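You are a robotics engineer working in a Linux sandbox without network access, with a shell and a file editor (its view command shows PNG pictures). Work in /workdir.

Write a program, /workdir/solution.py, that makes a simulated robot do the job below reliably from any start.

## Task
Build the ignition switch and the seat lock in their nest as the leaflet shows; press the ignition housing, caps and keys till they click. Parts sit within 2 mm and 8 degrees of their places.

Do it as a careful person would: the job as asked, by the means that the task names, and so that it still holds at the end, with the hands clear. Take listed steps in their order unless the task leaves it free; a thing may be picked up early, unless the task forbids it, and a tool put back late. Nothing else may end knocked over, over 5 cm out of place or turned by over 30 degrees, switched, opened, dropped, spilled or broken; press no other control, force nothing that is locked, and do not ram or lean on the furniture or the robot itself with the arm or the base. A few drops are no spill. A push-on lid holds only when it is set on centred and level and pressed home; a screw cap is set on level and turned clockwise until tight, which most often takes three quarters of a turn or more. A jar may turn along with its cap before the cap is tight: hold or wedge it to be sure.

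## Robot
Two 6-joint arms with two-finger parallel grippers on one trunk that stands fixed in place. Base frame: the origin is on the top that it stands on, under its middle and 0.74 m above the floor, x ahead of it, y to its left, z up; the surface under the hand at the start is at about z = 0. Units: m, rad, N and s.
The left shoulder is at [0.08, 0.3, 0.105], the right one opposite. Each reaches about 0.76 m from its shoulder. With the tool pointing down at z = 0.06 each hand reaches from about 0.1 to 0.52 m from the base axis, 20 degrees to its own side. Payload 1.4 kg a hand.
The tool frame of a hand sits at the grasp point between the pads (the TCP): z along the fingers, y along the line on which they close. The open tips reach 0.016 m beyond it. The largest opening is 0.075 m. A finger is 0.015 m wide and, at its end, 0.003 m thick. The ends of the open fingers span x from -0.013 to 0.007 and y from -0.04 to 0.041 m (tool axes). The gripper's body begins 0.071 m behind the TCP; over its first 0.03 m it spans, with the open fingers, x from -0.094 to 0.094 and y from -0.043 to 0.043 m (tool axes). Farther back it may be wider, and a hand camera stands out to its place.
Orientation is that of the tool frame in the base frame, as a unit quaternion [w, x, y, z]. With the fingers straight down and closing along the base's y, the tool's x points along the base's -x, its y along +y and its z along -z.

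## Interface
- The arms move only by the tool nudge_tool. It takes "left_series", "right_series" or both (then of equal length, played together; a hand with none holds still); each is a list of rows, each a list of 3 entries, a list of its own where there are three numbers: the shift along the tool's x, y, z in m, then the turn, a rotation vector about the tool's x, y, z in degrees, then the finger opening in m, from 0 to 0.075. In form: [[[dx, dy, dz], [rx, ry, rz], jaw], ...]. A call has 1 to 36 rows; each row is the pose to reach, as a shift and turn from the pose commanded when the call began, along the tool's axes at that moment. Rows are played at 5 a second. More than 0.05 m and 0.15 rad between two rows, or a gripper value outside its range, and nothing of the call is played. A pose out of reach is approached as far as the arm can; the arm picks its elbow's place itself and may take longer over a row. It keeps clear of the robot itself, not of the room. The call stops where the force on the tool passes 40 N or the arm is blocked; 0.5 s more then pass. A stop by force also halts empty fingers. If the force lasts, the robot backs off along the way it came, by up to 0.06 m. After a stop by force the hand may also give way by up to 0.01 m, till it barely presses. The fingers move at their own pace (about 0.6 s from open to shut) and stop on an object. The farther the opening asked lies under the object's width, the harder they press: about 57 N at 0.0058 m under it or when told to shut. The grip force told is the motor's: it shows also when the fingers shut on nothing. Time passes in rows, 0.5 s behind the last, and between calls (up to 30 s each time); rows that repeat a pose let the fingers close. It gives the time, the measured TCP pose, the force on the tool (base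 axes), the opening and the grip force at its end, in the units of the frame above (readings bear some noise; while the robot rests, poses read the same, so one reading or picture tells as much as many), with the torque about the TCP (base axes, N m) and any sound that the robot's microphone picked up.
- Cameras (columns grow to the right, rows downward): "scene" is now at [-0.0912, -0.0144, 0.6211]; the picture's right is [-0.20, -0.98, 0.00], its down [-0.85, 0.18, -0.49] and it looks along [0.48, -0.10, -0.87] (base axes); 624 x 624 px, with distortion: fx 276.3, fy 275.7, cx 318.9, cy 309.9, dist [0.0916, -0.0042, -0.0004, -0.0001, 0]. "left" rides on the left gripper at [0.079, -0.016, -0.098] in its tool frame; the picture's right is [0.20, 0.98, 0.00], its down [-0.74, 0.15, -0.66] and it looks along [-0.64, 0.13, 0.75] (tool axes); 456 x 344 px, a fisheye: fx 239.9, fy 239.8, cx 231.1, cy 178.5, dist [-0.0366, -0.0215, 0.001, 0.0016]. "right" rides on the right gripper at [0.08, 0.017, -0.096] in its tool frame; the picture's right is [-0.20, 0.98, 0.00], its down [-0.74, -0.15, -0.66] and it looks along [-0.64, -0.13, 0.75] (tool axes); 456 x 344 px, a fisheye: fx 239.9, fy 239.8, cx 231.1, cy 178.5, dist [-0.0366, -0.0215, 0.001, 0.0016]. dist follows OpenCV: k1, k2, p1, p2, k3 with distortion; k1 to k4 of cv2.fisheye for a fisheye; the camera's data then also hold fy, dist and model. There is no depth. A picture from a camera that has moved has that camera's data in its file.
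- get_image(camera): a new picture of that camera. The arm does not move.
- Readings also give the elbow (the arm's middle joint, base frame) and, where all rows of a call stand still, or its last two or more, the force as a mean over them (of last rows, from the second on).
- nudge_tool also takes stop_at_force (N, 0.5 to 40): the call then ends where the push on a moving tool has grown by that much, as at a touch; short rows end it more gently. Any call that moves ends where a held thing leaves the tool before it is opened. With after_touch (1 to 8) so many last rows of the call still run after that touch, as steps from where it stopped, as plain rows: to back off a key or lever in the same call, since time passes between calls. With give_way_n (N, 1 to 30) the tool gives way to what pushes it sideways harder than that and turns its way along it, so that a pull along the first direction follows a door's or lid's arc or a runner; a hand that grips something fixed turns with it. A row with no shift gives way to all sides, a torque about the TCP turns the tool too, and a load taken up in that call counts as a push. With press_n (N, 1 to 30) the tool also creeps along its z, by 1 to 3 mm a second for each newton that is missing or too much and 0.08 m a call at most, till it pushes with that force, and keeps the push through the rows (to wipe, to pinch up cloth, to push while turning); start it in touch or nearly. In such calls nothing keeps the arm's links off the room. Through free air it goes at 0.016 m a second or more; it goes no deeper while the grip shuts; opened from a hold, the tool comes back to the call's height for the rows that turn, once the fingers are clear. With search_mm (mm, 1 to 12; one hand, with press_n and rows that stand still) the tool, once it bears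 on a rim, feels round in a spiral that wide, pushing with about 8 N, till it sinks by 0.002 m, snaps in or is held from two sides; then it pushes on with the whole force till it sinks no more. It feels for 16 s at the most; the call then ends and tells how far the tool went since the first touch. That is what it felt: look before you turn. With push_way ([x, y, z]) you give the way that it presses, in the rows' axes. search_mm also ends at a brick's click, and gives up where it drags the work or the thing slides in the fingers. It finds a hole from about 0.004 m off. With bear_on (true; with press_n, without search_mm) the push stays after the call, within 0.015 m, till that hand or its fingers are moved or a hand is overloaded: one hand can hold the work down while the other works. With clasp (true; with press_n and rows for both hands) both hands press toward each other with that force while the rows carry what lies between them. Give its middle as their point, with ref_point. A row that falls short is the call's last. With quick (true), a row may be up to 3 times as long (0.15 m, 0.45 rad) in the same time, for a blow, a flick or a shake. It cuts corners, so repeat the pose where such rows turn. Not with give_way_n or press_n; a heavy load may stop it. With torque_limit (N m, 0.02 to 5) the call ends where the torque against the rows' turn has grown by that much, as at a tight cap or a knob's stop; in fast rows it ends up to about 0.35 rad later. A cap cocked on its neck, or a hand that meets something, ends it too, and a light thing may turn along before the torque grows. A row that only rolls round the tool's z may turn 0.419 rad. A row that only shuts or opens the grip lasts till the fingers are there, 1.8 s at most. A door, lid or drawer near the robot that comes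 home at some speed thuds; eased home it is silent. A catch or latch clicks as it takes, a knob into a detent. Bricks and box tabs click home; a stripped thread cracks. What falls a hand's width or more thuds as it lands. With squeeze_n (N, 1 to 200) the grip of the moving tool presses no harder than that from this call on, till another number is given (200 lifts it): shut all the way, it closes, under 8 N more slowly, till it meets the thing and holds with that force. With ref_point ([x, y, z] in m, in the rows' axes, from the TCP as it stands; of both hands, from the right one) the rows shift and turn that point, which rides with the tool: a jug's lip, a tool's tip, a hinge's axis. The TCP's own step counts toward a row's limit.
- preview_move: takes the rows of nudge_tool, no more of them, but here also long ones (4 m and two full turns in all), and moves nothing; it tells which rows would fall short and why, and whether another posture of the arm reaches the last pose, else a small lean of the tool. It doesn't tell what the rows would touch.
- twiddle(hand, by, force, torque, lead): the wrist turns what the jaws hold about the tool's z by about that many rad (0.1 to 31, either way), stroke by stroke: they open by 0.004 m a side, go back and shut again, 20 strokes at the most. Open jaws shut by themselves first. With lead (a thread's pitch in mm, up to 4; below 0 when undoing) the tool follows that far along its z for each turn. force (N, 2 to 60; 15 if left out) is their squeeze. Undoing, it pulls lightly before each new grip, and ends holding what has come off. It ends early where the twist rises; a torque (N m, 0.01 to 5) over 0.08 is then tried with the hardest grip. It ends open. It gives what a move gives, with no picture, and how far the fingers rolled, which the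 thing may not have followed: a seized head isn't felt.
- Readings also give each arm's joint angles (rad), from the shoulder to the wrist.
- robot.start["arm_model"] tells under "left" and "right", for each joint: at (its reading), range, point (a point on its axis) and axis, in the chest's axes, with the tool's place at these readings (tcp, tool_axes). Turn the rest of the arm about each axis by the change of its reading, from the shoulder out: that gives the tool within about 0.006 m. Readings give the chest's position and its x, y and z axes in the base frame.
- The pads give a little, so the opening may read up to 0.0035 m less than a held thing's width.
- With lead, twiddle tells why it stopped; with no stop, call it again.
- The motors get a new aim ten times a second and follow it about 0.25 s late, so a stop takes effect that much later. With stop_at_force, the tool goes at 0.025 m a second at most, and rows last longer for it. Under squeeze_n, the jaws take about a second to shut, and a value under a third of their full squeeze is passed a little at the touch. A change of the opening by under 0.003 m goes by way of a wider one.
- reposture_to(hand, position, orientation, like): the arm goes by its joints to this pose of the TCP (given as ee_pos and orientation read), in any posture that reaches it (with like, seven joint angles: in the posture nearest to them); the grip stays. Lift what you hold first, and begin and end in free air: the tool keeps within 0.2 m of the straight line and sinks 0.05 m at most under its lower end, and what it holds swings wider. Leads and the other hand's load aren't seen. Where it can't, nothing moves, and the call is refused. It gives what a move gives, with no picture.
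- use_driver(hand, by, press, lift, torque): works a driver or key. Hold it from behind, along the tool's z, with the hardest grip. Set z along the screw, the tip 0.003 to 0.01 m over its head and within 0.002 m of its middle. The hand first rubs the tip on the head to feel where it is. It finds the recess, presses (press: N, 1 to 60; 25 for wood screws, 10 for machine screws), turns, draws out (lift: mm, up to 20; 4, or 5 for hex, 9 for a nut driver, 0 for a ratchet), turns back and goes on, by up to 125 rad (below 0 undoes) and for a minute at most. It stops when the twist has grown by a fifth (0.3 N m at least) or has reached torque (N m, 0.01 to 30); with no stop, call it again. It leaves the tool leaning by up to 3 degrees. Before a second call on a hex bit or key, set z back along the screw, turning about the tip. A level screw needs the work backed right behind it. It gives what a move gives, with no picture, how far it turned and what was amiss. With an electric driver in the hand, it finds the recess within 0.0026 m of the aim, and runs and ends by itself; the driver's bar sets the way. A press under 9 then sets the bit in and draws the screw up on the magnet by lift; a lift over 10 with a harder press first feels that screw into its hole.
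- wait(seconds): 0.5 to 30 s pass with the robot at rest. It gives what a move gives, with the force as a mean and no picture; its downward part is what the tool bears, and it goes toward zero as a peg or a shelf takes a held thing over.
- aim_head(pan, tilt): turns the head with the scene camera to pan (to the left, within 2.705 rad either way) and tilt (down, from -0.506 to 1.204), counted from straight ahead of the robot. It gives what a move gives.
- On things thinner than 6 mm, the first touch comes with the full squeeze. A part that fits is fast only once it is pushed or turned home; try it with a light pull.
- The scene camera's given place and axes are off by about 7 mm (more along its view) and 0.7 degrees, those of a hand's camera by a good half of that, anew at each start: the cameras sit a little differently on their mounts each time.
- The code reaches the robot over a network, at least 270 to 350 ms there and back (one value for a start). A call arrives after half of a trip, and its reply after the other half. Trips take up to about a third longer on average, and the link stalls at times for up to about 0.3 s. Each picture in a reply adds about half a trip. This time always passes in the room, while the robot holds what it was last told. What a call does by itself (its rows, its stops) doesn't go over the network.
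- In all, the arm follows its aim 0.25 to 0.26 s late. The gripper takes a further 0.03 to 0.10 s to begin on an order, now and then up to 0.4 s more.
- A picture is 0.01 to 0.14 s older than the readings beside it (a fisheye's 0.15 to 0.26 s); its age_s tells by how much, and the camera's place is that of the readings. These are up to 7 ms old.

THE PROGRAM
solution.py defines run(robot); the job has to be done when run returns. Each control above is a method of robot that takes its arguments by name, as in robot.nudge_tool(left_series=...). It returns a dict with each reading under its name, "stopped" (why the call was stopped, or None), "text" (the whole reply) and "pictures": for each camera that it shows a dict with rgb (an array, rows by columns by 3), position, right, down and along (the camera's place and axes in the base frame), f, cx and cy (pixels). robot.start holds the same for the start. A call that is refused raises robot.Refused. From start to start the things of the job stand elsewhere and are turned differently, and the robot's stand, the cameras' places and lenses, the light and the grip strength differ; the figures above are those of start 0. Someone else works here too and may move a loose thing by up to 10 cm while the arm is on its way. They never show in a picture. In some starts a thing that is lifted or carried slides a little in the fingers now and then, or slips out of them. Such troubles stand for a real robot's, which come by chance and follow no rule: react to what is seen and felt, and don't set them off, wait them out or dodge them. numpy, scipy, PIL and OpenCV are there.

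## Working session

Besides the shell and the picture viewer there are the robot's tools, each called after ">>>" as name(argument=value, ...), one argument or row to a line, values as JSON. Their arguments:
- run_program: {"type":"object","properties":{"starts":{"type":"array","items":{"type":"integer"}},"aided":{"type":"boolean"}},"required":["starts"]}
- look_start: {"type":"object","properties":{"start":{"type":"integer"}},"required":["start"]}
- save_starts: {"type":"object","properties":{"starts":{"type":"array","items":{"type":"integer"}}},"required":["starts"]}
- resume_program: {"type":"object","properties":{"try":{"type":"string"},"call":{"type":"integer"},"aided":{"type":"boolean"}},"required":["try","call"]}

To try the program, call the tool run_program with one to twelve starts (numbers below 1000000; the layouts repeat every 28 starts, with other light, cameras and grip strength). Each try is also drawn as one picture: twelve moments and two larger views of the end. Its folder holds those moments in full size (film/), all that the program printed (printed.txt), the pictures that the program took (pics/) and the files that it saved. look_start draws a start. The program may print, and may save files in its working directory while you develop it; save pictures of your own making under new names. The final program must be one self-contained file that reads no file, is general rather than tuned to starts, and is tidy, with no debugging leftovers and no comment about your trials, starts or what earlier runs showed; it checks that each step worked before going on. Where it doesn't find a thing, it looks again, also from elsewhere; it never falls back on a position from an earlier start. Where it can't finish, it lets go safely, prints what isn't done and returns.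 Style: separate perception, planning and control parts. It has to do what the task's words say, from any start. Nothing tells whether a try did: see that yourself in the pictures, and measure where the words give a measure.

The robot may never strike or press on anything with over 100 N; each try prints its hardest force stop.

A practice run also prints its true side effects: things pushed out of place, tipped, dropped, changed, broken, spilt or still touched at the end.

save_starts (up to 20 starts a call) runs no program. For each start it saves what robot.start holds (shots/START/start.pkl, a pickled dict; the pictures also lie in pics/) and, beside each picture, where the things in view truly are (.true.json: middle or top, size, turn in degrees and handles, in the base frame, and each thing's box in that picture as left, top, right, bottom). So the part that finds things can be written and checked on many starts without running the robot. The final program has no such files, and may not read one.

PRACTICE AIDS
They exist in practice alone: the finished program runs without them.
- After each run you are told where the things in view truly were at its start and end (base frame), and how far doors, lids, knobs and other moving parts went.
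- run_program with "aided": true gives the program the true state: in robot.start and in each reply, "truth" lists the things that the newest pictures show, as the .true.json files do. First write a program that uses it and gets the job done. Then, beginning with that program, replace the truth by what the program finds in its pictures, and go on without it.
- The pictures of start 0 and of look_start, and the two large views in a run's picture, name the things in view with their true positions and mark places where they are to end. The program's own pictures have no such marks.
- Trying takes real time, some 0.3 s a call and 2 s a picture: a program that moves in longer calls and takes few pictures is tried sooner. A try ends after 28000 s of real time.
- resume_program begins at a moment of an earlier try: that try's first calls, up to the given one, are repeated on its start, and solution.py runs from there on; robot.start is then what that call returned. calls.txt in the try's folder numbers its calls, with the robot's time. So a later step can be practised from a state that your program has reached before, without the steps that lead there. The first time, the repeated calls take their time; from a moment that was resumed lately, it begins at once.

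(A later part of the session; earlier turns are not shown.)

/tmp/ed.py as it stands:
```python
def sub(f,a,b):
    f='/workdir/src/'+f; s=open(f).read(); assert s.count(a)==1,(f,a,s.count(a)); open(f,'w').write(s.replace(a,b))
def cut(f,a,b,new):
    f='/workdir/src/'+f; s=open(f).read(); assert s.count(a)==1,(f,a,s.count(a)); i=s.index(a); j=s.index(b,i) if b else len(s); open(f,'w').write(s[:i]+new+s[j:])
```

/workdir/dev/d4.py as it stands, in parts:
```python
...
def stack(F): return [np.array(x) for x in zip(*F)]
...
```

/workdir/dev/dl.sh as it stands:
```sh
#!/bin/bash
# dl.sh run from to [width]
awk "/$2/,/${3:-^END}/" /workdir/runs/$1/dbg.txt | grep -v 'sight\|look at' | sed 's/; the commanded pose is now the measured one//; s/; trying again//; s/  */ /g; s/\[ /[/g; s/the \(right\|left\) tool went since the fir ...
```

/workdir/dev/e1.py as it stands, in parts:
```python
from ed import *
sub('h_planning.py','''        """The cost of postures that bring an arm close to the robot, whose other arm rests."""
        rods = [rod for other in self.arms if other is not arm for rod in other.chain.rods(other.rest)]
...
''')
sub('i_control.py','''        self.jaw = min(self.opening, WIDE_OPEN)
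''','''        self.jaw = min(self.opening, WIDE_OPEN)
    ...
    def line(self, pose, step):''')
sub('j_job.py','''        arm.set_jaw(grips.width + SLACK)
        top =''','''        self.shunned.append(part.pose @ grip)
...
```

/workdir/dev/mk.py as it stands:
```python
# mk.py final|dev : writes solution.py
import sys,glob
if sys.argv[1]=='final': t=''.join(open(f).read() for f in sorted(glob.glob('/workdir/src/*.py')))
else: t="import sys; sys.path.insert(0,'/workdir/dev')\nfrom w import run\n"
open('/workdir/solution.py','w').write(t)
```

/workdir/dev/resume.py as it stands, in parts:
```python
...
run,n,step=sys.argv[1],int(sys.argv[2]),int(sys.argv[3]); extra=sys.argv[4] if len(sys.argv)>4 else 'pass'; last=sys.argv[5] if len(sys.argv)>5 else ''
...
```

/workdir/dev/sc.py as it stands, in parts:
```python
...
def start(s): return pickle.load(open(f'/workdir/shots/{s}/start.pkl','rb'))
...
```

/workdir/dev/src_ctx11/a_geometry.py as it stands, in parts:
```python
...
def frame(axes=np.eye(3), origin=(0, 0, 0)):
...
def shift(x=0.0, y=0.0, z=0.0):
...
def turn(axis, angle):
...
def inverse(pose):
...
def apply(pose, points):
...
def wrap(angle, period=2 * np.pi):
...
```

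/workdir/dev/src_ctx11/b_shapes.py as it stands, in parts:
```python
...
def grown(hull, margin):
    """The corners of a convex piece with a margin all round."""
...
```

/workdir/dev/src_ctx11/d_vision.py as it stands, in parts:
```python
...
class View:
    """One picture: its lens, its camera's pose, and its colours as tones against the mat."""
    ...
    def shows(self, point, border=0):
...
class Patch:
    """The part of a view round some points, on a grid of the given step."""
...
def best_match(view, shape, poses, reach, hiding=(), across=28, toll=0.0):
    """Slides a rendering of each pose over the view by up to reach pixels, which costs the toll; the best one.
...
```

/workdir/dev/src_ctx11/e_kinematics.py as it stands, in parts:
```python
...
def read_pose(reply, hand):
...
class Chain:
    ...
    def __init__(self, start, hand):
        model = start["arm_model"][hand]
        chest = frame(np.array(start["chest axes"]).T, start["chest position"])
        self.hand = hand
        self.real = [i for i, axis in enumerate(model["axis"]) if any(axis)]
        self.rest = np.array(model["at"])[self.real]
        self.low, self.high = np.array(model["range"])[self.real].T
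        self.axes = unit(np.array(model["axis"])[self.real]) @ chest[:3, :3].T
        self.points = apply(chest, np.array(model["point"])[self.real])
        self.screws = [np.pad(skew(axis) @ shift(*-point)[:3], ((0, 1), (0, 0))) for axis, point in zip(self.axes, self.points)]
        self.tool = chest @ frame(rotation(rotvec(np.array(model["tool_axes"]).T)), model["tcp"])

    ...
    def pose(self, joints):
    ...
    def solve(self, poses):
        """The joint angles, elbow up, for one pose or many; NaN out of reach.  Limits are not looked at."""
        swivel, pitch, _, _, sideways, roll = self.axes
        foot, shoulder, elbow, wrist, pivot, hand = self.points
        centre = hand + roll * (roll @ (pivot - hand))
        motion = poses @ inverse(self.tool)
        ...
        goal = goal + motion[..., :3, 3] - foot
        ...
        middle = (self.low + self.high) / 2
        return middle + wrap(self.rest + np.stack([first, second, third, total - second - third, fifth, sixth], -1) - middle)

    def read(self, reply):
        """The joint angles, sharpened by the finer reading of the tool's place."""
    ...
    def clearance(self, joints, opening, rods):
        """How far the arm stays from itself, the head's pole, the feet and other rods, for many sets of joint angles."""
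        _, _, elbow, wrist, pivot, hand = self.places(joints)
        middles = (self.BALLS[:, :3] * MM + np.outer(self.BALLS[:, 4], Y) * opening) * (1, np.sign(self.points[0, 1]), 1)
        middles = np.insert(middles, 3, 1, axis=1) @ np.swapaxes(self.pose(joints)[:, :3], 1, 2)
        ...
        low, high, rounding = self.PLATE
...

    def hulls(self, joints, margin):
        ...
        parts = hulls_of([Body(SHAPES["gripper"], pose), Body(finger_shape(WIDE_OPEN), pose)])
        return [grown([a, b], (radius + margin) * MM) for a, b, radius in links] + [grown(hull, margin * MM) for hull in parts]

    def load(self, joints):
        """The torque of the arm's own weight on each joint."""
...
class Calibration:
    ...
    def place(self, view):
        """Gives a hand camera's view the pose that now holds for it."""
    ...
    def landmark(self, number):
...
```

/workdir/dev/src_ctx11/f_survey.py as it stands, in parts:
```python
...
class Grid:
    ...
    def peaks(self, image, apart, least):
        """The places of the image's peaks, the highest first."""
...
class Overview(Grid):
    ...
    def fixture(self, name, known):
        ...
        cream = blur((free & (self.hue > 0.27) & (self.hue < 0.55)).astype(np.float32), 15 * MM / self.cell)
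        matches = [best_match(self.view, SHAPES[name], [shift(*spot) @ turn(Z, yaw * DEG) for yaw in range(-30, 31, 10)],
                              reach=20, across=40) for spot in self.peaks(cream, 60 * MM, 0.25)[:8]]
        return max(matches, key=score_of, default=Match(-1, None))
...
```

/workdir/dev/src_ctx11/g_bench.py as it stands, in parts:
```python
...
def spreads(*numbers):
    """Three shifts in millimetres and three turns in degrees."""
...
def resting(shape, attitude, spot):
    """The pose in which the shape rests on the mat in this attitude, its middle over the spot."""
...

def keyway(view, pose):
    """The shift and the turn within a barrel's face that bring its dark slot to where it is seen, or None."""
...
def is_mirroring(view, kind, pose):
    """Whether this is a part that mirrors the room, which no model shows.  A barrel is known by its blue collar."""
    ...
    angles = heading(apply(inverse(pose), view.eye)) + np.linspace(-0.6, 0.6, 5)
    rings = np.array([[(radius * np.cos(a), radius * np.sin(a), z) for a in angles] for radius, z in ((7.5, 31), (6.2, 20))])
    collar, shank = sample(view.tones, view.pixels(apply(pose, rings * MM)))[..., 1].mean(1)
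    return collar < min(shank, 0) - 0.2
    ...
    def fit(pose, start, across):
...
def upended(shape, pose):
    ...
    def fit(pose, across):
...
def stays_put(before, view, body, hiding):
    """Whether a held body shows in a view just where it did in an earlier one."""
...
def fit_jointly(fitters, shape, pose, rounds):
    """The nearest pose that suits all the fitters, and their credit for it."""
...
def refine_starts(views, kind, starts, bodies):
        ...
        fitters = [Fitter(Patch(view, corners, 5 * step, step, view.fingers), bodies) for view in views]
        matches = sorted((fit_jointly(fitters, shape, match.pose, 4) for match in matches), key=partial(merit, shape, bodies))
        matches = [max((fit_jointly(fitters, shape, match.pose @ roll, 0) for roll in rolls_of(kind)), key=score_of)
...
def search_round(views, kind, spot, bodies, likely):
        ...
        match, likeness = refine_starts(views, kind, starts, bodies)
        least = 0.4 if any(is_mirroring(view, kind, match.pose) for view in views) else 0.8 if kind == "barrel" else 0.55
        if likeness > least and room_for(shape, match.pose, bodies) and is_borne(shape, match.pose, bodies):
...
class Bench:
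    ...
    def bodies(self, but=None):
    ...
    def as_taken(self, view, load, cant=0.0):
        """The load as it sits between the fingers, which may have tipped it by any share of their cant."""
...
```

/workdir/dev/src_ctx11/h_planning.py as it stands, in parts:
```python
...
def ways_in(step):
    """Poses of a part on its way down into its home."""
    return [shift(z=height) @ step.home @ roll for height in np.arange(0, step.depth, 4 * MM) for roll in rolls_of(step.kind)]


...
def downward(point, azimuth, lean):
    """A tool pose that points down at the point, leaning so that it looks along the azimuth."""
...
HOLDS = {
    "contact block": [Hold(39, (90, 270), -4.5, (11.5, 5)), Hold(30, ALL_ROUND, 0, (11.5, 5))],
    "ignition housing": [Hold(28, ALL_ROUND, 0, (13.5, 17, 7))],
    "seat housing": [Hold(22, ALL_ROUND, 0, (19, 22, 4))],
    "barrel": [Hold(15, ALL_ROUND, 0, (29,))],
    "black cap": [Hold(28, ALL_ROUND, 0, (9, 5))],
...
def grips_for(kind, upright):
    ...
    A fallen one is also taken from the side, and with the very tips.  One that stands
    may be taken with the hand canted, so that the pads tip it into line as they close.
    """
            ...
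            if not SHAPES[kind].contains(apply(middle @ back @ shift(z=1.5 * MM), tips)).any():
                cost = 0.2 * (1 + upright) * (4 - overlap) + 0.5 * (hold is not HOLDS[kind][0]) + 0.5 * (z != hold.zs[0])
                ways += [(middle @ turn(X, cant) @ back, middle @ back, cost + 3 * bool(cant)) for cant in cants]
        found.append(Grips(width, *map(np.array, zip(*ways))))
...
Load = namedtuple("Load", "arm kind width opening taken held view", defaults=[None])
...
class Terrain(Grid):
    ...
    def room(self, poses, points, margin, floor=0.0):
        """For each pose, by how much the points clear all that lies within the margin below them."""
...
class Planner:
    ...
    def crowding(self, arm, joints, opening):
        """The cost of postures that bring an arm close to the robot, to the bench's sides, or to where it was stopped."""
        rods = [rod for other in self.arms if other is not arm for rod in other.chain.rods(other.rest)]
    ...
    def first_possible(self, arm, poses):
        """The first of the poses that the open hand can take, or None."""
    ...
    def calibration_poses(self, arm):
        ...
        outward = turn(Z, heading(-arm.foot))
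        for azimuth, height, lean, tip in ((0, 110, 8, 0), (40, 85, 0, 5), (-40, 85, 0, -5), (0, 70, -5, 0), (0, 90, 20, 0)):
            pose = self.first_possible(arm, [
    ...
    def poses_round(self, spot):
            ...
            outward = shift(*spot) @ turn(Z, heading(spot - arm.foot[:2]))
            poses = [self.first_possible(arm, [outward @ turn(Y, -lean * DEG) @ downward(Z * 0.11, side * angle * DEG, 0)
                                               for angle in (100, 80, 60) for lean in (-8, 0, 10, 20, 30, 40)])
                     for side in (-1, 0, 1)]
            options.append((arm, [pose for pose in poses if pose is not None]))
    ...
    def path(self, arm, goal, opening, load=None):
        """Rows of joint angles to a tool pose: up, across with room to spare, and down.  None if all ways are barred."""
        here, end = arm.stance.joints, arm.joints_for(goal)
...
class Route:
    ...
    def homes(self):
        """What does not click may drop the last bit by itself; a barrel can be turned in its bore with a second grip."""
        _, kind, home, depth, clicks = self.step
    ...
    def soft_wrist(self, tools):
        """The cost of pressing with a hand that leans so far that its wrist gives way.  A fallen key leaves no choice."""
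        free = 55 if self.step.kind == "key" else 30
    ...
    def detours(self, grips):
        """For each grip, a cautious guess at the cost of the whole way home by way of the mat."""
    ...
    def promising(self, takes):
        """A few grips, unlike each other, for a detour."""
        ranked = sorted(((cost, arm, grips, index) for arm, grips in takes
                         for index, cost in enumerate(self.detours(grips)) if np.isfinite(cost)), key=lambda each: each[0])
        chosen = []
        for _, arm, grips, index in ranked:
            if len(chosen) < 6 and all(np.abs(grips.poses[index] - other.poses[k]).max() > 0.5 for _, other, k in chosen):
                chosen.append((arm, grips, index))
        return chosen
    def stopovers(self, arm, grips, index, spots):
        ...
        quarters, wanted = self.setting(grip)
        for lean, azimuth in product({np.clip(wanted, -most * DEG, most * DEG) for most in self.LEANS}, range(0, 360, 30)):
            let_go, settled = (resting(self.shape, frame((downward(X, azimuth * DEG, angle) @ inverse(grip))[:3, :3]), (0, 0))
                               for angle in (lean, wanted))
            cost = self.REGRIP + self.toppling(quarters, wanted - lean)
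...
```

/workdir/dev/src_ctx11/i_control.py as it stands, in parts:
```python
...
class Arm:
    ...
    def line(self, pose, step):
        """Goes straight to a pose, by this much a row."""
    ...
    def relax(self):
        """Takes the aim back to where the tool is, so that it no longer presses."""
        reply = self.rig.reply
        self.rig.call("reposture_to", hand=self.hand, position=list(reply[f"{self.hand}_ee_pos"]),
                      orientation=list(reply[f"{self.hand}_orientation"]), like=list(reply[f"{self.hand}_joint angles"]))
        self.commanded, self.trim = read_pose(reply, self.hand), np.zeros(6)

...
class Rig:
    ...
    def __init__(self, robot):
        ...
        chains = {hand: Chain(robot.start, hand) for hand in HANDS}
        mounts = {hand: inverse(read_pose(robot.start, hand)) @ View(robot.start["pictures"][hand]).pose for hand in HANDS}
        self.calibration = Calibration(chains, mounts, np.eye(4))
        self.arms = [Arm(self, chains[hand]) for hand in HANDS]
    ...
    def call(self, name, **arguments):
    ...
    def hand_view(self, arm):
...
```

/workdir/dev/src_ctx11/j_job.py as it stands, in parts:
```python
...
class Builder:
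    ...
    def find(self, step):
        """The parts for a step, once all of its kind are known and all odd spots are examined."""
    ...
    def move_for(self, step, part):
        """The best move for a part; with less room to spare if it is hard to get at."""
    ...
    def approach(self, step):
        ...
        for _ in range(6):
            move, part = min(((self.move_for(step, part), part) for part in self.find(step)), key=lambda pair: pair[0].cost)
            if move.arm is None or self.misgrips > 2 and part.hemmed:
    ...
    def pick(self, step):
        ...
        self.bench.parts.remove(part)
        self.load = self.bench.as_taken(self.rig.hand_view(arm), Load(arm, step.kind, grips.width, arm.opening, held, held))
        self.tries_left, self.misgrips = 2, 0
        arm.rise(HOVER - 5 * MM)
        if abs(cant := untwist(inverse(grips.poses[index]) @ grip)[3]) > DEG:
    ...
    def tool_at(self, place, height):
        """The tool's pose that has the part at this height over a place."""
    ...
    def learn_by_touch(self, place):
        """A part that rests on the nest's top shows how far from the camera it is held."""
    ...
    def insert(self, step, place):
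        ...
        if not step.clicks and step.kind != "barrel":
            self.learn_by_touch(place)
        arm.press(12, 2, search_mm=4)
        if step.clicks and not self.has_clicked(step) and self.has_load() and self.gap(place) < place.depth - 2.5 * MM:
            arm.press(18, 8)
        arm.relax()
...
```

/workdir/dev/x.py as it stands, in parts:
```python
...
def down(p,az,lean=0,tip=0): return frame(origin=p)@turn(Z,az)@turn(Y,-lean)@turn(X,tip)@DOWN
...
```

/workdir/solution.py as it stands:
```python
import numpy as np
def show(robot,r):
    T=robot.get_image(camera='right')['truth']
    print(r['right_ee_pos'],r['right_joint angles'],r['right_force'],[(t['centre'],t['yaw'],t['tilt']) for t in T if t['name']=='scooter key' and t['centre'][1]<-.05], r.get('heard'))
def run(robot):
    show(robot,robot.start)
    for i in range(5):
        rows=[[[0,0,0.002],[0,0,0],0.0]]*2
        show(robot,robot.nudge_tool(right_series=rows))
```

```bash
cd /workdir/src; sed -n '405,800p' g_bench.py
```

```text
class Part:
    """A loose thing with its match for each kind: in the open, or hemmed in, perhaps by a fixture that is a landmark."""

    def __init__(self, matches, hemmed=False, fixture=None):
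        self.matches, self.hemmed, self.fixture = matches, hemmed, fixture
        self.kind = max(matches, key=lambda kind: matches[kind].score)
        self.facing = 0.2 * (self.pose[:3, 2] + Z)      # where its top faces, by the weight of all evidence

    @property
    def pose(self):
        return self.matches[self.kind].pose

    @pose.setter
    def pose(self, pose):
        self.matches[self.kind] = self.matches[self.kind]._replace(pose=pose)

    @property
    def score(self):
        return self.matches[self.kind].score

    @property
    def body(self):
        return Body(SHAPES[self.kind], self.pose)

    @property
    def spot(self):
        return apply(self.pose, self.body.shape.middle)[:2]


class Bench:
    """What stands where."""

    KEY_SLOTS = [shift(y=y * MM, z=5.7 * MM) for y in (-21, 21)]
    LEAST_SCORE, SURE_SCORE = 0.42, 0.54

    def __init__(self, calibration):
        self.calibration = calibration
        self.fixtures = {"nest": Body(SHAPES["nest"], np.eye(4))}
        self.landmarks = {"nest": calibration.add_landmark(np.eye(4), np.full(6, 1e-6))}
        self.edges = np.zeros((2, 2))
        self.cartons = []
        self.built, self.parts = [], []
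        self.stock = dict(STOCK)
        self.dropped = set()                # kinds that may lie in any attitude
        self.spots, self.blanks = [], []    # odd spots yet to be examined, and those that were no part
        self.last_seen = np.zeros(2)        # where a part last went missing
        self.suspects = []                  # spots at which it may lie among other things
        self.before = None                  # the last overview from the scene camera
        self.grid = Grid(Overview.CELL)
        self.swept = np.zeros(self.grid.size, np.uint8)     # how well each cell was searched: 1 from afar, 2 closely

    # ---- what is known

    def bodies(self, but=None):
        return list(self.fixtures.values()) + self.built + [part.body for part in self.parts if part is not but]

    def near(self, pose, but=None):
        return [body for body in self.bodies(but)
                if flat_gap(apply(body.pose, body.shape.corners), pose[:2, 3]) < 0.09]

    def hulls(self, but=None):
        return hulls_of(self.bodies(but)) + self.cartons

    def assigned(self):
        """The parts that best make up what is still to be built in."""
        wanted = [kind for kind, count in self.stock.items() for _ in range(count)]
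        scores = np.zeros((len(self.parts), len(wanted)))
        for row, part in zip(scores, self.parts):
            least = max(self.LEAST_SCORE, max(match.score for match in part.matches.values()) - 0.12)
            row[:] = [part.matches[kind].score if kind in part.matches else 0 for kind in wanted]
            row[row < least] = 0
        pairs = [(i, j) for i, j in zip(*linear_sum_assignment(-scores)) if scores[i, j]]
        for i, j in pairs:
            self.parts[i].kind = wanted[j]
        return [self.parts[i] for i, _ in pairs]

    def complete(self):
        """Whether all parts are surely known."""
        return sum(part.score > self.SURE_SCORE for part in self.assigned()) == sum(self.stock.values())

    def next_spot(self, start):
        """The odd spot to go to from here, or None if there is no need; those beside known things come last."""
        if self.complete():
            self.parts = [part for part in self.parts if part.score > self.SURE_SCORE]
            self.spots.clear()
        hulls = self.hulls()

        def remoteness(spot):
            room = min(flat_gap(hull, spot) for hull in hulls)
            return np.linalg.norm(spot - start) + (room < 30 * MM) + (spot[0] > 0.22)
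        return min(self.spots, key=remoteness, default=None)

    def parts_of(self, kind):
        return [part for part in self.assigned() if part.kind == kind]

    def add_part(self, kind, pose, fixture):
        self.parts.append(Part({kind: Match(1, pose)}, True, fixture))

    def add_built(self, kind, pose):
        self.built.append(Body(SHAPES[kind], pose))
        self.stock[kind] -= 1

    def remove_built(self, kind):
        self.built = [body for body in self.built if body.shape is not SHAPES[kind]]
        self.stock[kind] = STOCK[kind]

    def expect(self, kind, spot):
        """Notes that a part should have come to rest about here, in whatever attitude."""
        self.dropped.add(kind)
        self.blanks.clear()
        gap = min(flat_gap(hull, spot) for hull in hulls_of(self.fixtures.values()))
        self.last_seen, self.suspects = spot, [spot] * bool(gap < 40 * MM)
        self.spots += [spot] * bool(gap > 20 * MM)

    def forget(self, part):
        """Leaves it to the next look what there is in a part's place."""
        self.parts.remove(part)
        self.last_seen = part.spot
        (self.suspects if part.hemmed else self.spots).append(part.spot)

    def dismiss(self, spot):
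        self.spots = [other for other in self.spots if other is not spot]
        self.blanks.append(spot)

    def start_afresh(self):
        """Keeps only what is sure."""
        self.parts = [part for part in self.assigned() if part.score > self.SURE_SCORE]
        self.blanks.clear()
        self.swept[:] = 0

    def unswept_spot(self, start, level):
        """The nearest spot on the mat that has not been searched to this level, or None; it then counts as searched."""
        grid, left = self.grid, np.zeros_like(self.swept)
        grid.fill(left, np.array(list(product(*(self.edges + [[0.04], [-0.04]]).T))), 1)
        for hull in [grown(hull, 12 * MM) for hull in self.hulls()] + mounting(self.calibration):
            grid.fill(left, hull, 0)
        room = cv2.distanceTransform(left * (self.swept < level), cv2.DIST_L2, 5) * grid.cell
        spots, rooms = grid.place(np.argwhere(room > 12 * MM)), room[room > 12 * MM]
        if not len(spots):
            return None
        spot = spots[np.argmin(np.linalg.norm(spots - start, axis=1) - 3 * np.minimum(rooms, 0.06))]
        grid.fill(self.swept, grown([(*spot, 0)], 35 * MM), 2)
        return spot

    def landmark_near(self, spot, reach):
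        """The name of the nearest landmark within reach of a spot, or None."""
        gaps = {name: min(flat_gap(hull, spot) for hull in hulls_of([self.fixtures[name]])) for name in self.landmarks}
        return min((name for name in gaps if gaps[name] < reach), key=gaps.get, default=None)

    def suspect_everything(self, hint):
        """Has the hint and all landmarks searched from several sides."""
        self.suspects += [hint] + [self.fixtures[name].pose[:2, 3] for name in self.landmarks]

    def next_suspect(self):
        """The next spot to be searched from several sides, or None; those close to it go with it."""
        known = [part.spot for part in self.parts if part.score > self.SURE_SCORE]
        open_ones = [spot for spot in self.suspects if all(np.linalg.norm(spot - other) > 12 * MM for other in known)]
        self.suspects = [spot for spot in open_ones if np.linalg.norm(spot - open_ones[0]) > 60 * MM]
        return open_ones[0] if open_ones else None

    # ---- from the scene camera

    @staticmethod
    def find_fixture(overview, name, known):
        match = overview.fixture(name, known)
        if match.score < 0.5:
            return None
        pose = along_ray(overview.view, SHAPES[name], match.pose)
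        pose = fit_pose(overview.view, SHAPES[name], pose, spreads(10, 10, 0.5, 0.1, 0.1, 6), across=(40, 80)).pose
        return shift(*pose[:2, 3]) @ turn(Z, heading(pose[:, 0]))

    @classmethod
    def find_nest(cls, view):
        overview = Overview(view, middle=(0.3, 0))
        leaflet = overview.crop(overview.mat_edges()).leaflet()
        return cls.find_fixture(overview, "nest", hulls_of([Body(SHAPES["leaflet"], leaflet.pose)]))

    def survey(self, view):
        overview = Overview(view)
        edges = overview.mat_edges()
        self.edges = np.array([np.minimum(self.edges[0], edges[0]), np.maximum(self.edges[1], edges[1])])
        leaflet = overview.crop(self.edges).leaflet()
        if leaflet.score > 0.6:
            self.fixtures["leaflet"] = Body(SHAPES["leaflet"], leaflet.pose)
        self.cartons = overview.cartons()
        for name, looks, slots in (("barrel stand", "barrel stand", []), ("key holder", "full key holder", self.KEY_SLOTS)):
            pose = None if name in self.fixtures else self.find_fixture(overview, looks, self.hulls())
            if pose is not None:
                self.fixtures[name] = Body(SHAPES[name], pose)
                self.landmarks[name] = self.calibration.add_landmark(pose, spreads(8, 8, 0.3, 0.1, 0.1, 4))
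                for slot in slots:
                    self.add_part("key", pose @ slot, name)
        self.spots = [spot for spot in self.spots if not overview.has_seen(spot)]
        self.note_spots(view, np.zeros(2), 1.0)
        before, self.before = self.before, Overview(view, level=10 * MM).crop(self.edges)
        if before and np.allclose(before.view.pose, view.pose, atol=1e-3):
            fresh = self.before.fresh_spots(before, [grown(hull, 8 * MM) for hull in hulls_of(self.built)])
            self.suspects = sorted(fresh[:4], key=lambda spot: np.linalg.norm(spot - self.last_seen))

    # ---- from the hand cameras: things on the mat

    def note_spots(self, view, middle, radius):
        overview = Overview(view, level=10 * MM).crop(self.edges + [[0.03], [-0.03]])
        free = overview.open_ground([grown(hull, 8 * MM) for hull in self.hulls()])
        searched = (free > 0) & (np.linalg.norm(overview.points[..., :2] - middle, axis=2) < radius)
        self.swept[searched] = np.maximum(self.swept[searched], 2 if view.fingers else 1)
        for spot in overview.odd_spots(free):
            apart = [np.linalg.norm(spot - other) for other in self.spots + self.blanks]
            if np.linalg.norm(spot - middle) < radius and min(apart, default=1) > 30 * MM:
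                self.spots.append(spot)

    def in_clear_view(self, view, spot):
        room = Body(Shape([Cone(BLACK, 0, 30, 25)]), shift(*spot))
        return (np.linalg.norm(view.eye - room.pose[:3, 3]) < 0.3 and view.shows(room.pose[:3, 3], 50) and
                Patch(view, apply(room.pose, room.shape.corners), 0, 2, view.fingers + self.bodies()).valid.mean() > 0.85)

    def examine(self, view, spot):
        """Settles what lies at a spot; the part, if it is one."""
        candidates = [(kind, way) for kind, count in self.stock.items() if count
                      for way in attitudes(kind, kind in self.dropped)]
        matches = classify(view, spot, candidates, view.fingers + self.bodies()) if candidates else {}
        if max((match.score for match in matches.values()), default=0) < self.LEAST_SCORE:
            self.dismiss(spot)
            return None
        part = Part(matches)
        self.spots = [other for other in self.spots if other is not spot and np.linalg.norm(other - part.spot) > 30 * MM]
        self.parts.append(part)
        self.confirm_end(view, part)
        return part

    def confirm_end(self, view, part):
        """Whether a part has its top where it was thought to be; a fallen cap that has not is noted the other way round."""
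        if part.kind not in self.dropped.intersection(CAPS):
            return True
        part.facing += end_evidence(view, part.body, view.fingers + self.near(part.pose, but=part)) * part.pose[:3, 2]
        if part.facing @ part.pose[:3, 2] > 0:
            return True
        part.pose = upended(*part.body)
        return False

    def look_round(self, view, spot):
        """Examines the odd spots in clear view: all round if a part is missing, else near the spot."""
        self.note_spots(view, spot, 0.1 if self.complete() else 0.16)
        for other in list(self.spots):
            if any(other is left for left in self.spots) and self.in_clear_view(view, other):
                self.examine(view, other)

    def review(self, view, part):
        """Takes a second look at a part, which may have been moved, and round it; the part as it is now."""
        if part.hemmed or is_grazing(view, part.pose):
            again = part if self.pinpoint(view, part) else None
        else:
            self.forget(part)
            again = self.examine(view, self.spots[-1])
            if again and np.linalg.norm(again.spot - part.spot) < 10 * MM:
                for kind in again.matches.keys() & part.matches.keys():
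                    score = 0.6 * again.matches[kind].score + 0.4 * part.matches[kind].score
                    again.matches[kind] = again.matches[kind]._replace(score=score)
                again.facing = 0.7 * part.facing
                self.confirm_end(view, again)
        self.look_round(view, part.spot)
        return again

    def pinpoint(self, view, part):
        """Refines a part's pose from close by; whether it is as it was thought to be.  It is forgotten if it is gone."""
        kind, others = part.kind, self.near(part.pose, but=part)
        if part.fixture:
            self.sight_fixture(view, part.fixture)
            pose = best_turned(view, kind, part.pose, view.fingers, others, 0.08)
            fit = fit_part(view, kind, pose, pose, spreads(0.6, 0.6, 0.6, 1, 1, 3), view.fingers, others)
        else:
            hiding, backdrop = (view.fingers, others) if part.hemmed else (view.fingers + others, ())
            pose = best_match(view, SHAPES[kind], [part.pose], 8, hiding, across=60).pose
            if part.hemmed or is_grazing(view, part.pose):
                pose = best_turned(view, kind, pose, hiding, backdrop, 0.08)
                pivot = pose @ shift(*SHAPES[kind].middle)
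                fit = fit_part(view, kind, pose, pivot, spreads(1.5, 1.5, 1.5, 2, 2, 3), hiding, backdrop)
            else:
                fit = fit_on_mat(view, kind, pose, hiding, (40, 80))
        allowance = (0.6 if kind == "barrel" else 0.2) * is_mirroring(view, kind, fit.pose) + 0.1 * (kind == "key")
        if fit.likeness + allowance < 0.4:
            self.forget(part)
            return False
        same_way = fit.pose[:3, 2] @ part.pose[:3, 2] > 0
        if part.fixture != "key holder":
            part.pose = fit.pose
        return same_way and self.confirm_end(view, part)

    def locate(self, views, kind, spot, likely):
        """Looks for a part round a spot that several views show, among the things that stand there."""
        if kind == "key" and "key holder" in self.fixtures:
            likely = likely + [self.fixtures["key holder"].pose @ slot for slot in self.KEY_SLOTS]
        views = [self.calibration.place(view) for view in views]
        likely = [pose for pose in likely if np.linalg.norm(pose[:2, 3] - spot) < 0.1]
        match = search_round(views, kind, spot, self.bodies(), likely)
        if match:
            middle = apply(match.pose, SHAPES[kind].middle)
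            on_mat = resting(SHAPES[kind], frame(levelled(kind, match.pose)[:3, :3]), middle[:2])
            raised = middle[2] > apply(on_mat, SHAPES[kind].middle)[2] + 1.5 * MM
            self.add_part(kind, match.pose if raised else on_mat, self.landmark_near(middle[:2], 50 * MM))
            self.suspects.clear()

    # ---- from the hand cameras: the calibration

    def sight_fingers(self, view):
        """Learns how the camera sits on the hand, from the wide open fingers."""
        view = copy(view)
        view.pose, view.valid = self.calibration.mount(view.stance.hand), view.valid.copy()
        view.valid[215:] = 0
        shape = finger_shape(view.opening)
        start = best_match(view, shape, [np.eye(4)], 15, across=80).pose
        fit = fit_pose(view, shape, np.eye(4), spreads(4, 4, 4, 0.3, 0.3, 0.3), start=start, across=(60, 130, 260))
        if fit.likeness > 0.45:
            covariance = 4 * np.linalg.inv(fit.information + 1e3 * np.eye(6)) + np.diag(spreads(.3, .3, .3, .2, .2, .2) ** 2)
            self.calibration.add_sighting(view.stance, None, inverse(view.pose) @ fit.pose, covariance)

    def sight_fixture(self, view, name, hiding=()):
        """Sharpens the calibration, and with it the view's pose, by a fixture; whether it was made out."""
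        (shape, pose), number = self.fixtures[name], self.landmarks[name]
        self.calibration.place(view)
        doubt = self.calibration.doubt(view.stance, number)
        hiding = [*view.fingers, *hiding]
        others = [body for body in self.near(pose) if body.shape is not shape]
        start, across = pose, (80, 160)
        if np.diag(doubt)[:3].max() > (1.5 * MM) ** 2:
            poses = [pose @ turn(Z, yaw * DEG) for yaw in (-4, 0, 4)]
            start, across = best_match(view, shape, poses, 45, hiding + others, across=50).pose, (40, 80, 160)
        hiding += [Body(body.shape, start @ inverse(pose) @ body.pose) for body in others]
        spread = 9 * doubt + np.diag(spreads(1, 1, 1, 0.6, 0.6, 0.6) ** 2)
        fit = fit_pose(view, shape, pose, spread, hiding, start=start, across=across)
        if fit.likeness < 0.48:
            return False
        covariance = 4 * np.linalg.inv(fit.information + 100 * np.eye(6)) + np.diag(spreads(.05, .05, .05, .03, .03, .03) ** 2)
        self.calibration.add_sighting(view.stance, number, inverse(view.pose) @ fit.pose, covariance)
        self.calibration.place(view)
        self.fixtures[name] = Body(shape, self.calibration.landmark(number))
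        for part in self.parts:
            if part.fixture == name:
                part.pose = self.fixtures[name].pose @ inverse(pose) @ part.pose
        return True

    # ---- from the hand cameras: a part on its way

    def fit_held(self, view, kind, held, spread, start=None):
        pose, hiding = view.tool @ held, view.fingers * (kind != "key")
        spread = spread * (1, 1, 1, 1, 1, 0.1 if kind == "key" else 1)
        backdrop = self.near(pose) + view.fingers * (not hiding)
        return fit_part(view, kind, pose, view.tool @ PADS, spread, hiding, backdrop, start)

    def as_taken(self, view, load, cant=0.0):
        """The load as it sits between the fingers, which may have tipped it by any share of their cant."""
        guesses = [PADS @ turn(X, -angle) @ inverse(PADS) @ load.held for angle in np.unique(np.linspace(0, cant, 4))]
        fits = [self.fit_held(view, load.kind, guess, spreads(2, 0.5, 0.7, 2 if cant else 0.7, 1.2, 6))
                for guess in guesses]
        held = inverse(view.tool) @ max(fits, key=lambda fit: fit.likeness).pose
        return load._replace(taken=held, held=held, view=view)

    def in_hand(self, view, load):
        """The load as it is now seen to sit in the hand: much as it was taken, unless it has slid."""
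        kind, shape, pads = load.kind, SHAPES[load.kind], view.tool @ PADS
        taken, key = view.tool @ load.taken, kind == "key"
        steady = self.fit_held(view, kind, load.taken, spreads(1, 0.4, 0.7, 0.5, 1.2, 5), view.tool @ load.held)
        moved = np.linalg.norm(np.subtract(*(view.pixels(apply(pose, shape.middle)) for pose in (steady.pose, taken))))
        narrower = view.opening < load.opening - MM
        if not narrower and stays_put(load.view, view, Body(shape, load.view.tool @ load.taken), load.view.fingers * (not key)):
            return load._replace(held=inverse(view.tool) @ steady.pose if moved < 2 else load.taken)
        start = steady.pose if moved > 3 else None
        if narrower or steady.likeness < 0.6:
            guesses = [shift(z=-drop * MM) @ pads @ turn(Y, angle * DEG) @ inverse(pads) @ taken
                       for drop in np.arange(-4.5, 25, 1.5) for angle in (-10, 0, 10)]
            judge = judge_among(view, [Body(shape, pose) for pose in guesses], view.fingers * (not key),
                                self.near(taken) + view.fingers * key)
            guess = max(guesses + [steady.pose], key=partial(judge.gain, shape))
            if narrower or judge.gain(shape, guess) > 1.3 * judge.gain(shape, steady.pose):
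                start = guess
        if start is None:
            return load._replace(held=inverse(view.tool) @ steady.pose)
        held = inverse(view.tool) @ self.fit_held(view, kind, load.taken, spreads(1.5, 0.5, 10, 0.7, 6, 6), start).pose
        return load._replace(opening=view.opening, taken=held, held=held, view=view)

    def in_nest(self, view, kind, pose):
        """The fit of a part that was let go at this pose in the nest, and whether the view shows it plainly."""
        self.sight_fixture(view, "nest", [Body(SHAPES[kind], pose)])
        fit = fit_part(view, kind, pose, pose, spreads(0.4, 0.4, 2.5, 1, 1, 8), view.fingers, self.near(pose))
        plain = fit.likeness > 0.5 and not is_grazing(view, pose)
        return fit, plain and (kind != "barrel" or keyway(view, fit.pose) is not None)
```

```bash
cd /tmp; cat > /tmp/t1.py <<'E'
from ed import *
K='e_kinematics.py'
sub(K,"((0, 1), (0, 0))) for axis, point in zip(self.axes, self.points)]","((0, 1), (0, 0)))\n                       for axis, point in zip(self.axes, self.points)]")
sub(K,"        return middle + wrap(self.rest + np.stack([first, second, third, total - second - third, fifth, sixth], -1) - middle)",
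"        turns = np.stack([first, second, third, total - second - third, fifth, sixth], -1)\n        return middle + wrap(self.rest + turns - middle)")
sub(K,"the feet and other rods, for many sets of joint angles.","the feet and other rods, in many postures.")
sub(K,"        middles = (self.BALLS[:, :3] * MM + np.outer(self.BALLS[:, 4], Y) * opening) * (1, np.sign(self.points[0, 1]), 1)",
"        mirror = (1, np.sign(self.points[0, 1]), 1)\n        middles = (self.BALLS[:, :3] * MM + np.outer(self.BALLS[:, 4], Y) * opening) * mirror")
sub(K,"        return [grown([a, b], (radius + margin) * MM) for a, b, radius in links] + [grown(hull, margin * MM) for hull in parts]",
"        return ([grown([a, b], (radius + margin) * MM) for a, b, radius in links]\n                + [grown(hull, margin * MM) for hull in parts])")
sub('f_survey.py',"""        matches = [best_match(self.view, SHAPES[name], [shift(*spot) @ turn(Z, yaw * DEG) for yaw in range(-30, 31, 10)],
                              reach=20, across=40) for spot in self.peaks(cream, 60 * MM, 0.25)[:8]]""",
"""        yaws = [turn(Z, angle * DEG) for angle in range(-30, 31, 10)]
        matches = [best_match(self.view, SHAPES[name], [shift(*spot) @ yaw for yaw in yaws], reach=20, across=40)
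                   for spot in self.peaks(cream, 60 * MM, 0.25)[:8]]""")
B='g_bench.py'
sub(B,"for a in angles] for radius, z in ((7.5, 31), (6.2, 20))])","for a in angles]\n                      for radius, z in ((7.5, 31), (6.2, 20))])")
sub(B,"        matches = sorted((fit_jointly(fitters, shape, match.pose, 4) for match in matches), key=partial(merit, shape, bodies))",
"        matches = [fit_jointly(fitters, shape, match.pose, 4) for match in matches]\n        matches.sort(key=partial(merit, shape, bodies))")
sub(B,"""        least = 0.4 if any(is_mirroring(view, kind, match.pose) for view in views) else 0.8 if kind == "barrel" else 0.55""",
"""        mirroring = any(is_mirroring(view, kind, match.pose) for view in views)
        least = 0.4 if mirroring else 0.8 if kind == "barrel" else 0.55""")
sub(B,"in the open, or hemmed in, perhaps by a fixture that is a landmark.","in the open, or hemmed in, perhaps by one of the landmarks.")
sub(B,"""(("barrel stand", "barrel stand", []), ("key holder", "full key holder", self.KEY_SLOTS)):""",
"""(("barrel stand", "barrel stand", []),
                                   ("key holder", "full key holder", self.KEY_SLOTS)):""")
cut(B,"        return (np.linalg.norm(view.eye - room.pose[:3, 3]) < 0.3 and","\n    def examine",
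"""        if np.linalg.norm(view.eye - room.pose[:3, 3]) >= 0.3 or not view.shows(room.pose[:3, 3], 50):
            return False
        return Patch(view, apply(room.pose, room.shape.corners), 0, 2, view.fingers + self.bodies()).valid.mean() > 0.85
""")
sub(B,"for other in self.spots if other is not spot and np.linalg","for other in self.spots\n                      if other is not spot and np.linalg")
sub(B,"Whether a part has its top where it was thought to be; a fallen cap that has not is noted the other way round.","Whether a part has its top where it was thought to be; a fallen cap that has not is noted upended.")
sub(B,"Refines a part's pose from close by; whether it is as it was thought to be.  It is forgotten if it is gone.","Refines a part's pose from close by; whether it is as expected.  It is forgotten if it is gone.")
sub(B,"4 * np.linalg.inv(fit.information + 1e3 * np.eye(6)) + np.diag(spreads(.3, .3, .3, .2, .2, .2) ** 2)","covariance_of(fit, 1e3, spreads(0.3, 0.3, 0.3, 0.2, 0.2, 0.2))")
sub(B,"4 * np.linalg.inv(fit.information + 100 * np.eye(6)) + np.diag(spreads(.05, .05, .05, .03, .03, .03) ** 2)","covariance_of(fit, 100, spreads(0.05, 0.05, 0.05, 0.03, 0.03, 0.03))")
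sub(B,"def keyway(view, pose):",'''def covariance_of(fit, least_information, least_spread):
    """A cautious covariance for a fit's pose."""
    return 4 * np.linalg.inv(fit.information + least_information * np.eye(6)) + np.diag(least_spread ** 2)


def keyway(view, pose):''')
sub(B,"""        if not narrower and stays_put(load.view, view, Body(shape, load.view.tool @ load.taken), load.view.fingers * (not key)):""",
"""        as_before = Body(shape, load.view.tool @ load.taken)
        if not narrower and stays_put(load.view, view, as_before, load.view.fingers * (not key)):""")
P='h_planning.py'
sub(P,"@ roll for height in np.arange(0, step.depth, 4 * MM) for roll","@ roll\n            for height in np.arange(0, step.depth, 4 * MM) for roll")
sub(P,"may be taken with the hand canted, so that the pads tip it into line as they close.","may be taken with the hand canted; the pads may then tip it toward their line.")
sub(P,"""                cost = 0.2 * (1 + upright) * (4 - overlap) + 0.5 * (hold is not HOLDS[kind][0]) + 0.5 * (z != hold.zs[0])""",
"""                cost = 0.2 * (1 + upright) * (4 - overlap)
                cost += 0.5 * (hold is not HOLDS[kind][0]) + 0.5 * (z != hold.zs[0])""")
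sub(P,"close to the robot, to the bench's sides, or to where it was stopped.","close to the robot, the bench's sides, or where it was stopped.")
sub(P,"        for azimuth, height, lean, tip in ((0, 110, 8, 0), (40, 85, 0, 5), (-40, 85, 0, -5), (0, 70, -5, 0), (0, 90, 20, 0)):",
"        outlooks = (0, 110, 8, 0), (40, 85, 0, 5), (-40, 85, 0, -5), (0, 70, -5, 0), (0, 90, 20, 0)\n        for azimuth, height, lean, tip in outlooks:")
sub(P,"""            poses = [self.first_possible(arm, [outward @ turn(Y, -lean * DEG) @ downward(Z * 0.11, side * angle * DEG, 0)
                                               for angle in (100, 80, 60) for lean in (-8, 0, 10, 20, 30, 40)])
                     for side in (-1, 0, 1)]""",
"""            sides = [[outward @ turn(Y, -lean * DEG) @ downward(Z * 0.11, side * angle * DEG, 0)
                      for angle in (100, 80, 60) for lean in (-8, 0, 10, 20, 30, 40)] for side in (-1, 0, 1)]
            poses = [self.first_possible(arm, side) for side in sides]""")
sub(P,"up, across with room to spare, and down.  None if all ways are barred.","up, across with room to spare, and down.  None if there is no way.")
sub(P,"What does not click may drop the last bit by itself; a barrel can be turned in its bore with a second grip.","What does not click may drop the last bit; a barrel can be turned in its bore with a second grip.")
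sub(P,"The cost of pressing with a hand that leans so far that its wrist gives way.  A fallen key leaves no choice.","The cost of pressing at such a lean that the wrist gives way.  A fallen key leaves no choice.")
sub(P,"""        ranked = sorted(((cost, arm, grips, index) for arm, grips in takes
                         for index, cost in enumerate(self.detours(grips)) if np.isfinite(cost)), key=lambda each: each[0])
        chosen = []
        for _, arm, grips, index in ranked:
            if len(chosen) < 6 and all(np.abs(grips.poses[index] - other.poses[k]).max() > 0.5 for _, other, k in chosen):
                chosen.append((arm, grips, index))""",
"""        options = [(cost, arm, grips, index) for arm, grips in takes
                   for index, cost in enumerate(self.detours(grips)) if np.isfinite(cost)]
        chosen = []
        for _, arm, grips, index in sorted(options, key=lambda option: option[0]):
            differences = (np.abs(grips.poses[index] - other.poses[k]).max() for _, other, k in chosen)
            if len(chosen) < 6 and min(differences, default=1) > 0.5:
                chosen.append((arm, grips, index))""")
sub(P,"""        for lean, azimuth in product({np.clip(wanted, -most * DEG, most * DEG) for most in self.LEANS}, range(0, 360, 30)):
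            let_go, settled = (resting(self.shape, frame((downward(X, azimuth * DEG, angle) @ inverse(grip))[:3, :3]), (0, 0))
                               for angle in (lean, wanted))""",
"""        leans = {np.clip(wanted, -most * DEG, most * DEG) for most in self.LEANS}
        for lean, azimuth in product(leans, range(0, 360, 30)):
            poses = (downward(X, azimuth * DEG, angle) @ inverse(grip) for angle in (lean, wanted))
            let_go, settled = (resting(self.shape, frame(pose[:3, :3]), (0, 0)) for pose in poses)""")
C='i_control.py'
sub(C,"""        reply = self.rig.reply
        self.rig.call("reposture_to", hand=self.hand, position=list(reply[f"{self.hand}_ee_pos"]),
                      orientation=list(reply[f"{self.hand}_orientation"]), like=list(reply[f"{self.hand}_joint angles"]))
        self.commanded, self.trim = read_pose(reply, self.hand), np.zeros(6)""",
"""        reply, hand = self.rig.reply, self.hand
        self.rig.call("reposture_to", hand=hand, position=list(reply[f"{hand}_ee_pos"]),
                      orientation=list(reply[f"{hand}_orientation"]), like=list(reply[f"{hand}_joint angles"]))
        self.commanded, self.trim = read_pose(reply, hand), np.zeros(6)""")
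sub(C,"""View(robot.start["pictures"][hand]).pose for hand in HANDS}""","""View(robot.start["pictures"][hand]).pose
                  for hand in HANDS}""")
J='j_job.py'
sub(J,"""            move, part = min(((self.move_for(step, part), part) for part in self.find(step)), key=lambda pair: pair[0].cost)""",
"""            options = [(self.move_for(step, part), part) for part in self.find(step)]
            move, part = min(options, key=lambda option: option[0].cost)""")
sub(J,"""        self.load = self.bench.as_taken(self.rig.hand_view(arm), Load(arm, step.kind, grips.width, arm.opening, held, held))
        self.tries_left, self.misgrips = 2, 0
""","""        load = Load(arm, step.kind, grips.width, arm.opening, held, held)
        self.load = self.bench.as_taken(self.rig.hand_view(arm), load)
        self.tries_left = 4 if step.kind == "key" else 2    # a key cannot be stood up on the mat
        self.misgrips = 0
""")
sub(J,"""            self.learn_by_touch(place)
        arm.press""","""            self.learn_by_touch(place)
        if step.kind == "key":      # feeling round would draw its tip off the keyway's mouth
            arm.line(self.tool_at(place, place.depth - 6 * MM), 3 * MM)
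        arm.press""")
E
python t1.py; cd /workdir; awk 'length>120 {print FILENAME": "FNR": "length}' src/*.py; python dev/mk.py final; python -m pyflakes solution.py 2>&1 | head; python -c "import ast;ast.parse(open('solution.py').read())"; python dev/mk.py dev; cat dev/resume.py
```

```text
python3.13: No module named pyflakes
import sys
run,n,step=sys.argv[1],int(sys.argv[2]),int(sys.argv[3]); extra=sys.argv[4] if len(sys.argv)>4 else 'pass'; last=sys.argv[5] if len(sys.argv)>5 else ''
open('/workdir/solution.py','w').write(f'''import sys; sys.path.insert(0,'/workdir/dev')
import w, numpy as np
def run(robot):
    B=w.restore(robot,'/workdir/runs/{run}/c{n}.pkl'); G=w.G; B.misgrips=0
    {extra}
    try:
        for step in w.STEPS[{step}:{last}]: B.build(step)
        w.check(B,'done'); B.withdraw(step)
    except w.Abort: print('ABORTED')
    except Exception as e: w.log(w.traceback.format_exc()); print('CRASH',repr(e)[:100])
''')
```

```bash
cd /workdir; python dev/resume.py 043_start1080 215 7
```

```text
(no output)
```

>>> resume_program(
  try="043_start1080",
  call=215,
  aided=true,
)

```text
start 1080: the program ran to its end; ended at 500 s after 50 calls; force stops 0; side effects: none; picture: runs/046_start1080/film.png
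truly, at the start (base frame, m): contact block middle [0.157, -0.261, 0.01], turned -11.0 degrees; seat lock housing middle [0.269, -0.345, 0.015], turned 90.0 degrees; greased barrel middle [0.223, 0.117, 0.017], turned -29.0 degrees; greased barrel middle [0.175, -0.077, 0.017], turned 157.0 degrees; ignition housing middle [0.089, 0.093, 0.015], turned -93.0 degrees; black face cap middle [0.16, 0.236, 0.008], turned -115.0 degrees; silver face cap middle [0.195, 0.023, 0.008], turned 166.0 degrees; scooter key middle [0.333, -0.281, 0.031], turned -90.0 degrees; scooter key middle [0.333, -0.323, 0.031], turned -90.0 degrees; stock carton middle [0.65, 0.43, 0.045], turned -84.0 degrees; leaflet middle [0.525, 0.013, 0.133], turned -88.0 degrees; stock carton middle [0.66, -0.52, 0.045], turned -94.0 degrees
truly, at the end (base frame, m): contact block middle [0.293, -0.02, 0.016], turned -90.0 degrees; seat lock housing middle [0.301, -0.094, 0.021], turned -90.0 degrees; ignition housing middle [0.298, -0.02, 0.035], turned -91.0 degrees; black face cap middle [0.298, -0.02, 0.051], turned -85.0 degrees; silver face cap middle [0.298, -0.094, 0.037], turned 137.0 degrees; scooter key middle [0.297, -0.021, 0.056], turned -93.0 degrees; scooter key middle [0.297, -0.094, 0.042], turned -91.0 degrees; stock carton middle [0.65, 0.43, 0.045], turned -84.0 degrees
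```

```bash
cd /workdir; dev/dl.sh 046_start1080 '== ignition key' '^END' 190
```

```text
== ignition key call 215 412s
 pinpoint #217 True 0.81 {err [-0.2 -1.5 0. ] yaw 0 tilt 0/0}
 grip right cost 0.3 lean 0 > 0 415s
 pinpoint #221 True 0.76 {err [-0.1 -1.2 0. ] yaw 0 tilt 0/0}
 taken #224 open 5.5 0.93 [0.9 0. -0. -0. -0.5 0.4] {err [0.3 -0.6 -0.4] yaw 0 tilt 1/1}
 in hand #227 0.92 [-0.2 0.1 0.2 -0. -0. -0. ] {err [1.2 -0.2 0.6] yaw 0 tilt 0/1} T [0.5 0.3 27.7]
 in hand #231 0.93 [-0.1 0.3 0.1 0. -0.1 0. ] {err [0.8 0.1 -0.6] yaw 0 tilt 0/1} T [-0.1 0.3 26.6]
 aligned [-0.2 1.2 30.1 0.2 -0. 0.2] 437s
 [233 444s] stopped in row 2 (right hand): it sank and bears again, or is held from two sides {'went': [-0.0007, -0.0007, -0.0023], 'heard': 'snap'}
 inserted True [-0. 0.1 -0.3 1.1 -0.8 -0.3] 445s
== seat lock key call 236 448s
 pinpoint #238 True 0.86 {err [-0. -1.8 -0.1] yaw 0 tilt 0/0}
 grip right cost 0.3 lean 0 > 0 452s
 pinpoint #241 True 0.82 {err [0. -1.9 -0.1] yaw -0 tilt 0/0}
 taken #244 open 5.3 0.94 [0.4 -0.3 -0.1 0.1 -0.4 0.3] {err [0.5 -0.5 -0.4] yaw 0 tilt 1/0}
 in hand #247 0.74 [-0.2 -0. 0.2 0. -0.5 0.1] {err [0.8 -0.4 -0.4] yaw 1 tilt 0/1} T [0.2 0.1 25.4]
 in hand #251 0.55 [-0.2 -0.1 -0.1 0. 0.2 -0.1] {err [1.5 -0.9 -0.8] yaw 0 tilt 0/1} T [0.8 0.4 25. ]
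 in hand #255 0.69 [0.2 0.1 0. 0. -0. -0.1] {err [1.1 0.1 -0.1] yaw 0 tilt 0/1} T [0.6 -0.5 25.7]
 in hand #259 0.68 [-0.3 -0.1 -0.1 -0. 0. -0. ] {err [1.3 -0.8 -0.5] yaw 1 tilt 0/1} T [0.5 0.3 25.2]
 aligned [-0.8 -0.8 31.2 0. 0.1 0. ] 484s
 [261 491s] stopped in row 2 (right hand): it sank and bears again, or is held from two sides {'went': [0.0, -0.0001, -0.0023], 'heard': 'snap'}
 inserted True [-0.4 -0.4 -0.1 0.2 -0.3 -0.6] 492s
== done call 264 496s
```

```bash
cd /workdir; python dev/mk.py final; cp solution.py dev/final_047.py; wc solution.py; grep -n 'open(\|import\|print(' solution.py
```

```text
  2999  18342 152833 solution.py
7:from collections import namedtuple
8:from copy import copy
9:from functools import cache, cached_property, partial
10:from itertools import product
11:from operator import attrgetter
13:import cv2
14:import numpy as np
15:from scipy.optimize import linear_sum_assignment
16:from scipy.sparse.csgraph import dijkstra
17:from scipy.spatial import ConvexHull
18:from scipy.spatial.transform import Rotation
2968:                print(f"{step.name}: {trouble}; trying again")
2987:            print(f"{trouble}; trying again")
2998:        print(f"Stopped: {trouble}.  Not done: {', '.join(step.name for step in STEPS[done:])}.")
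```

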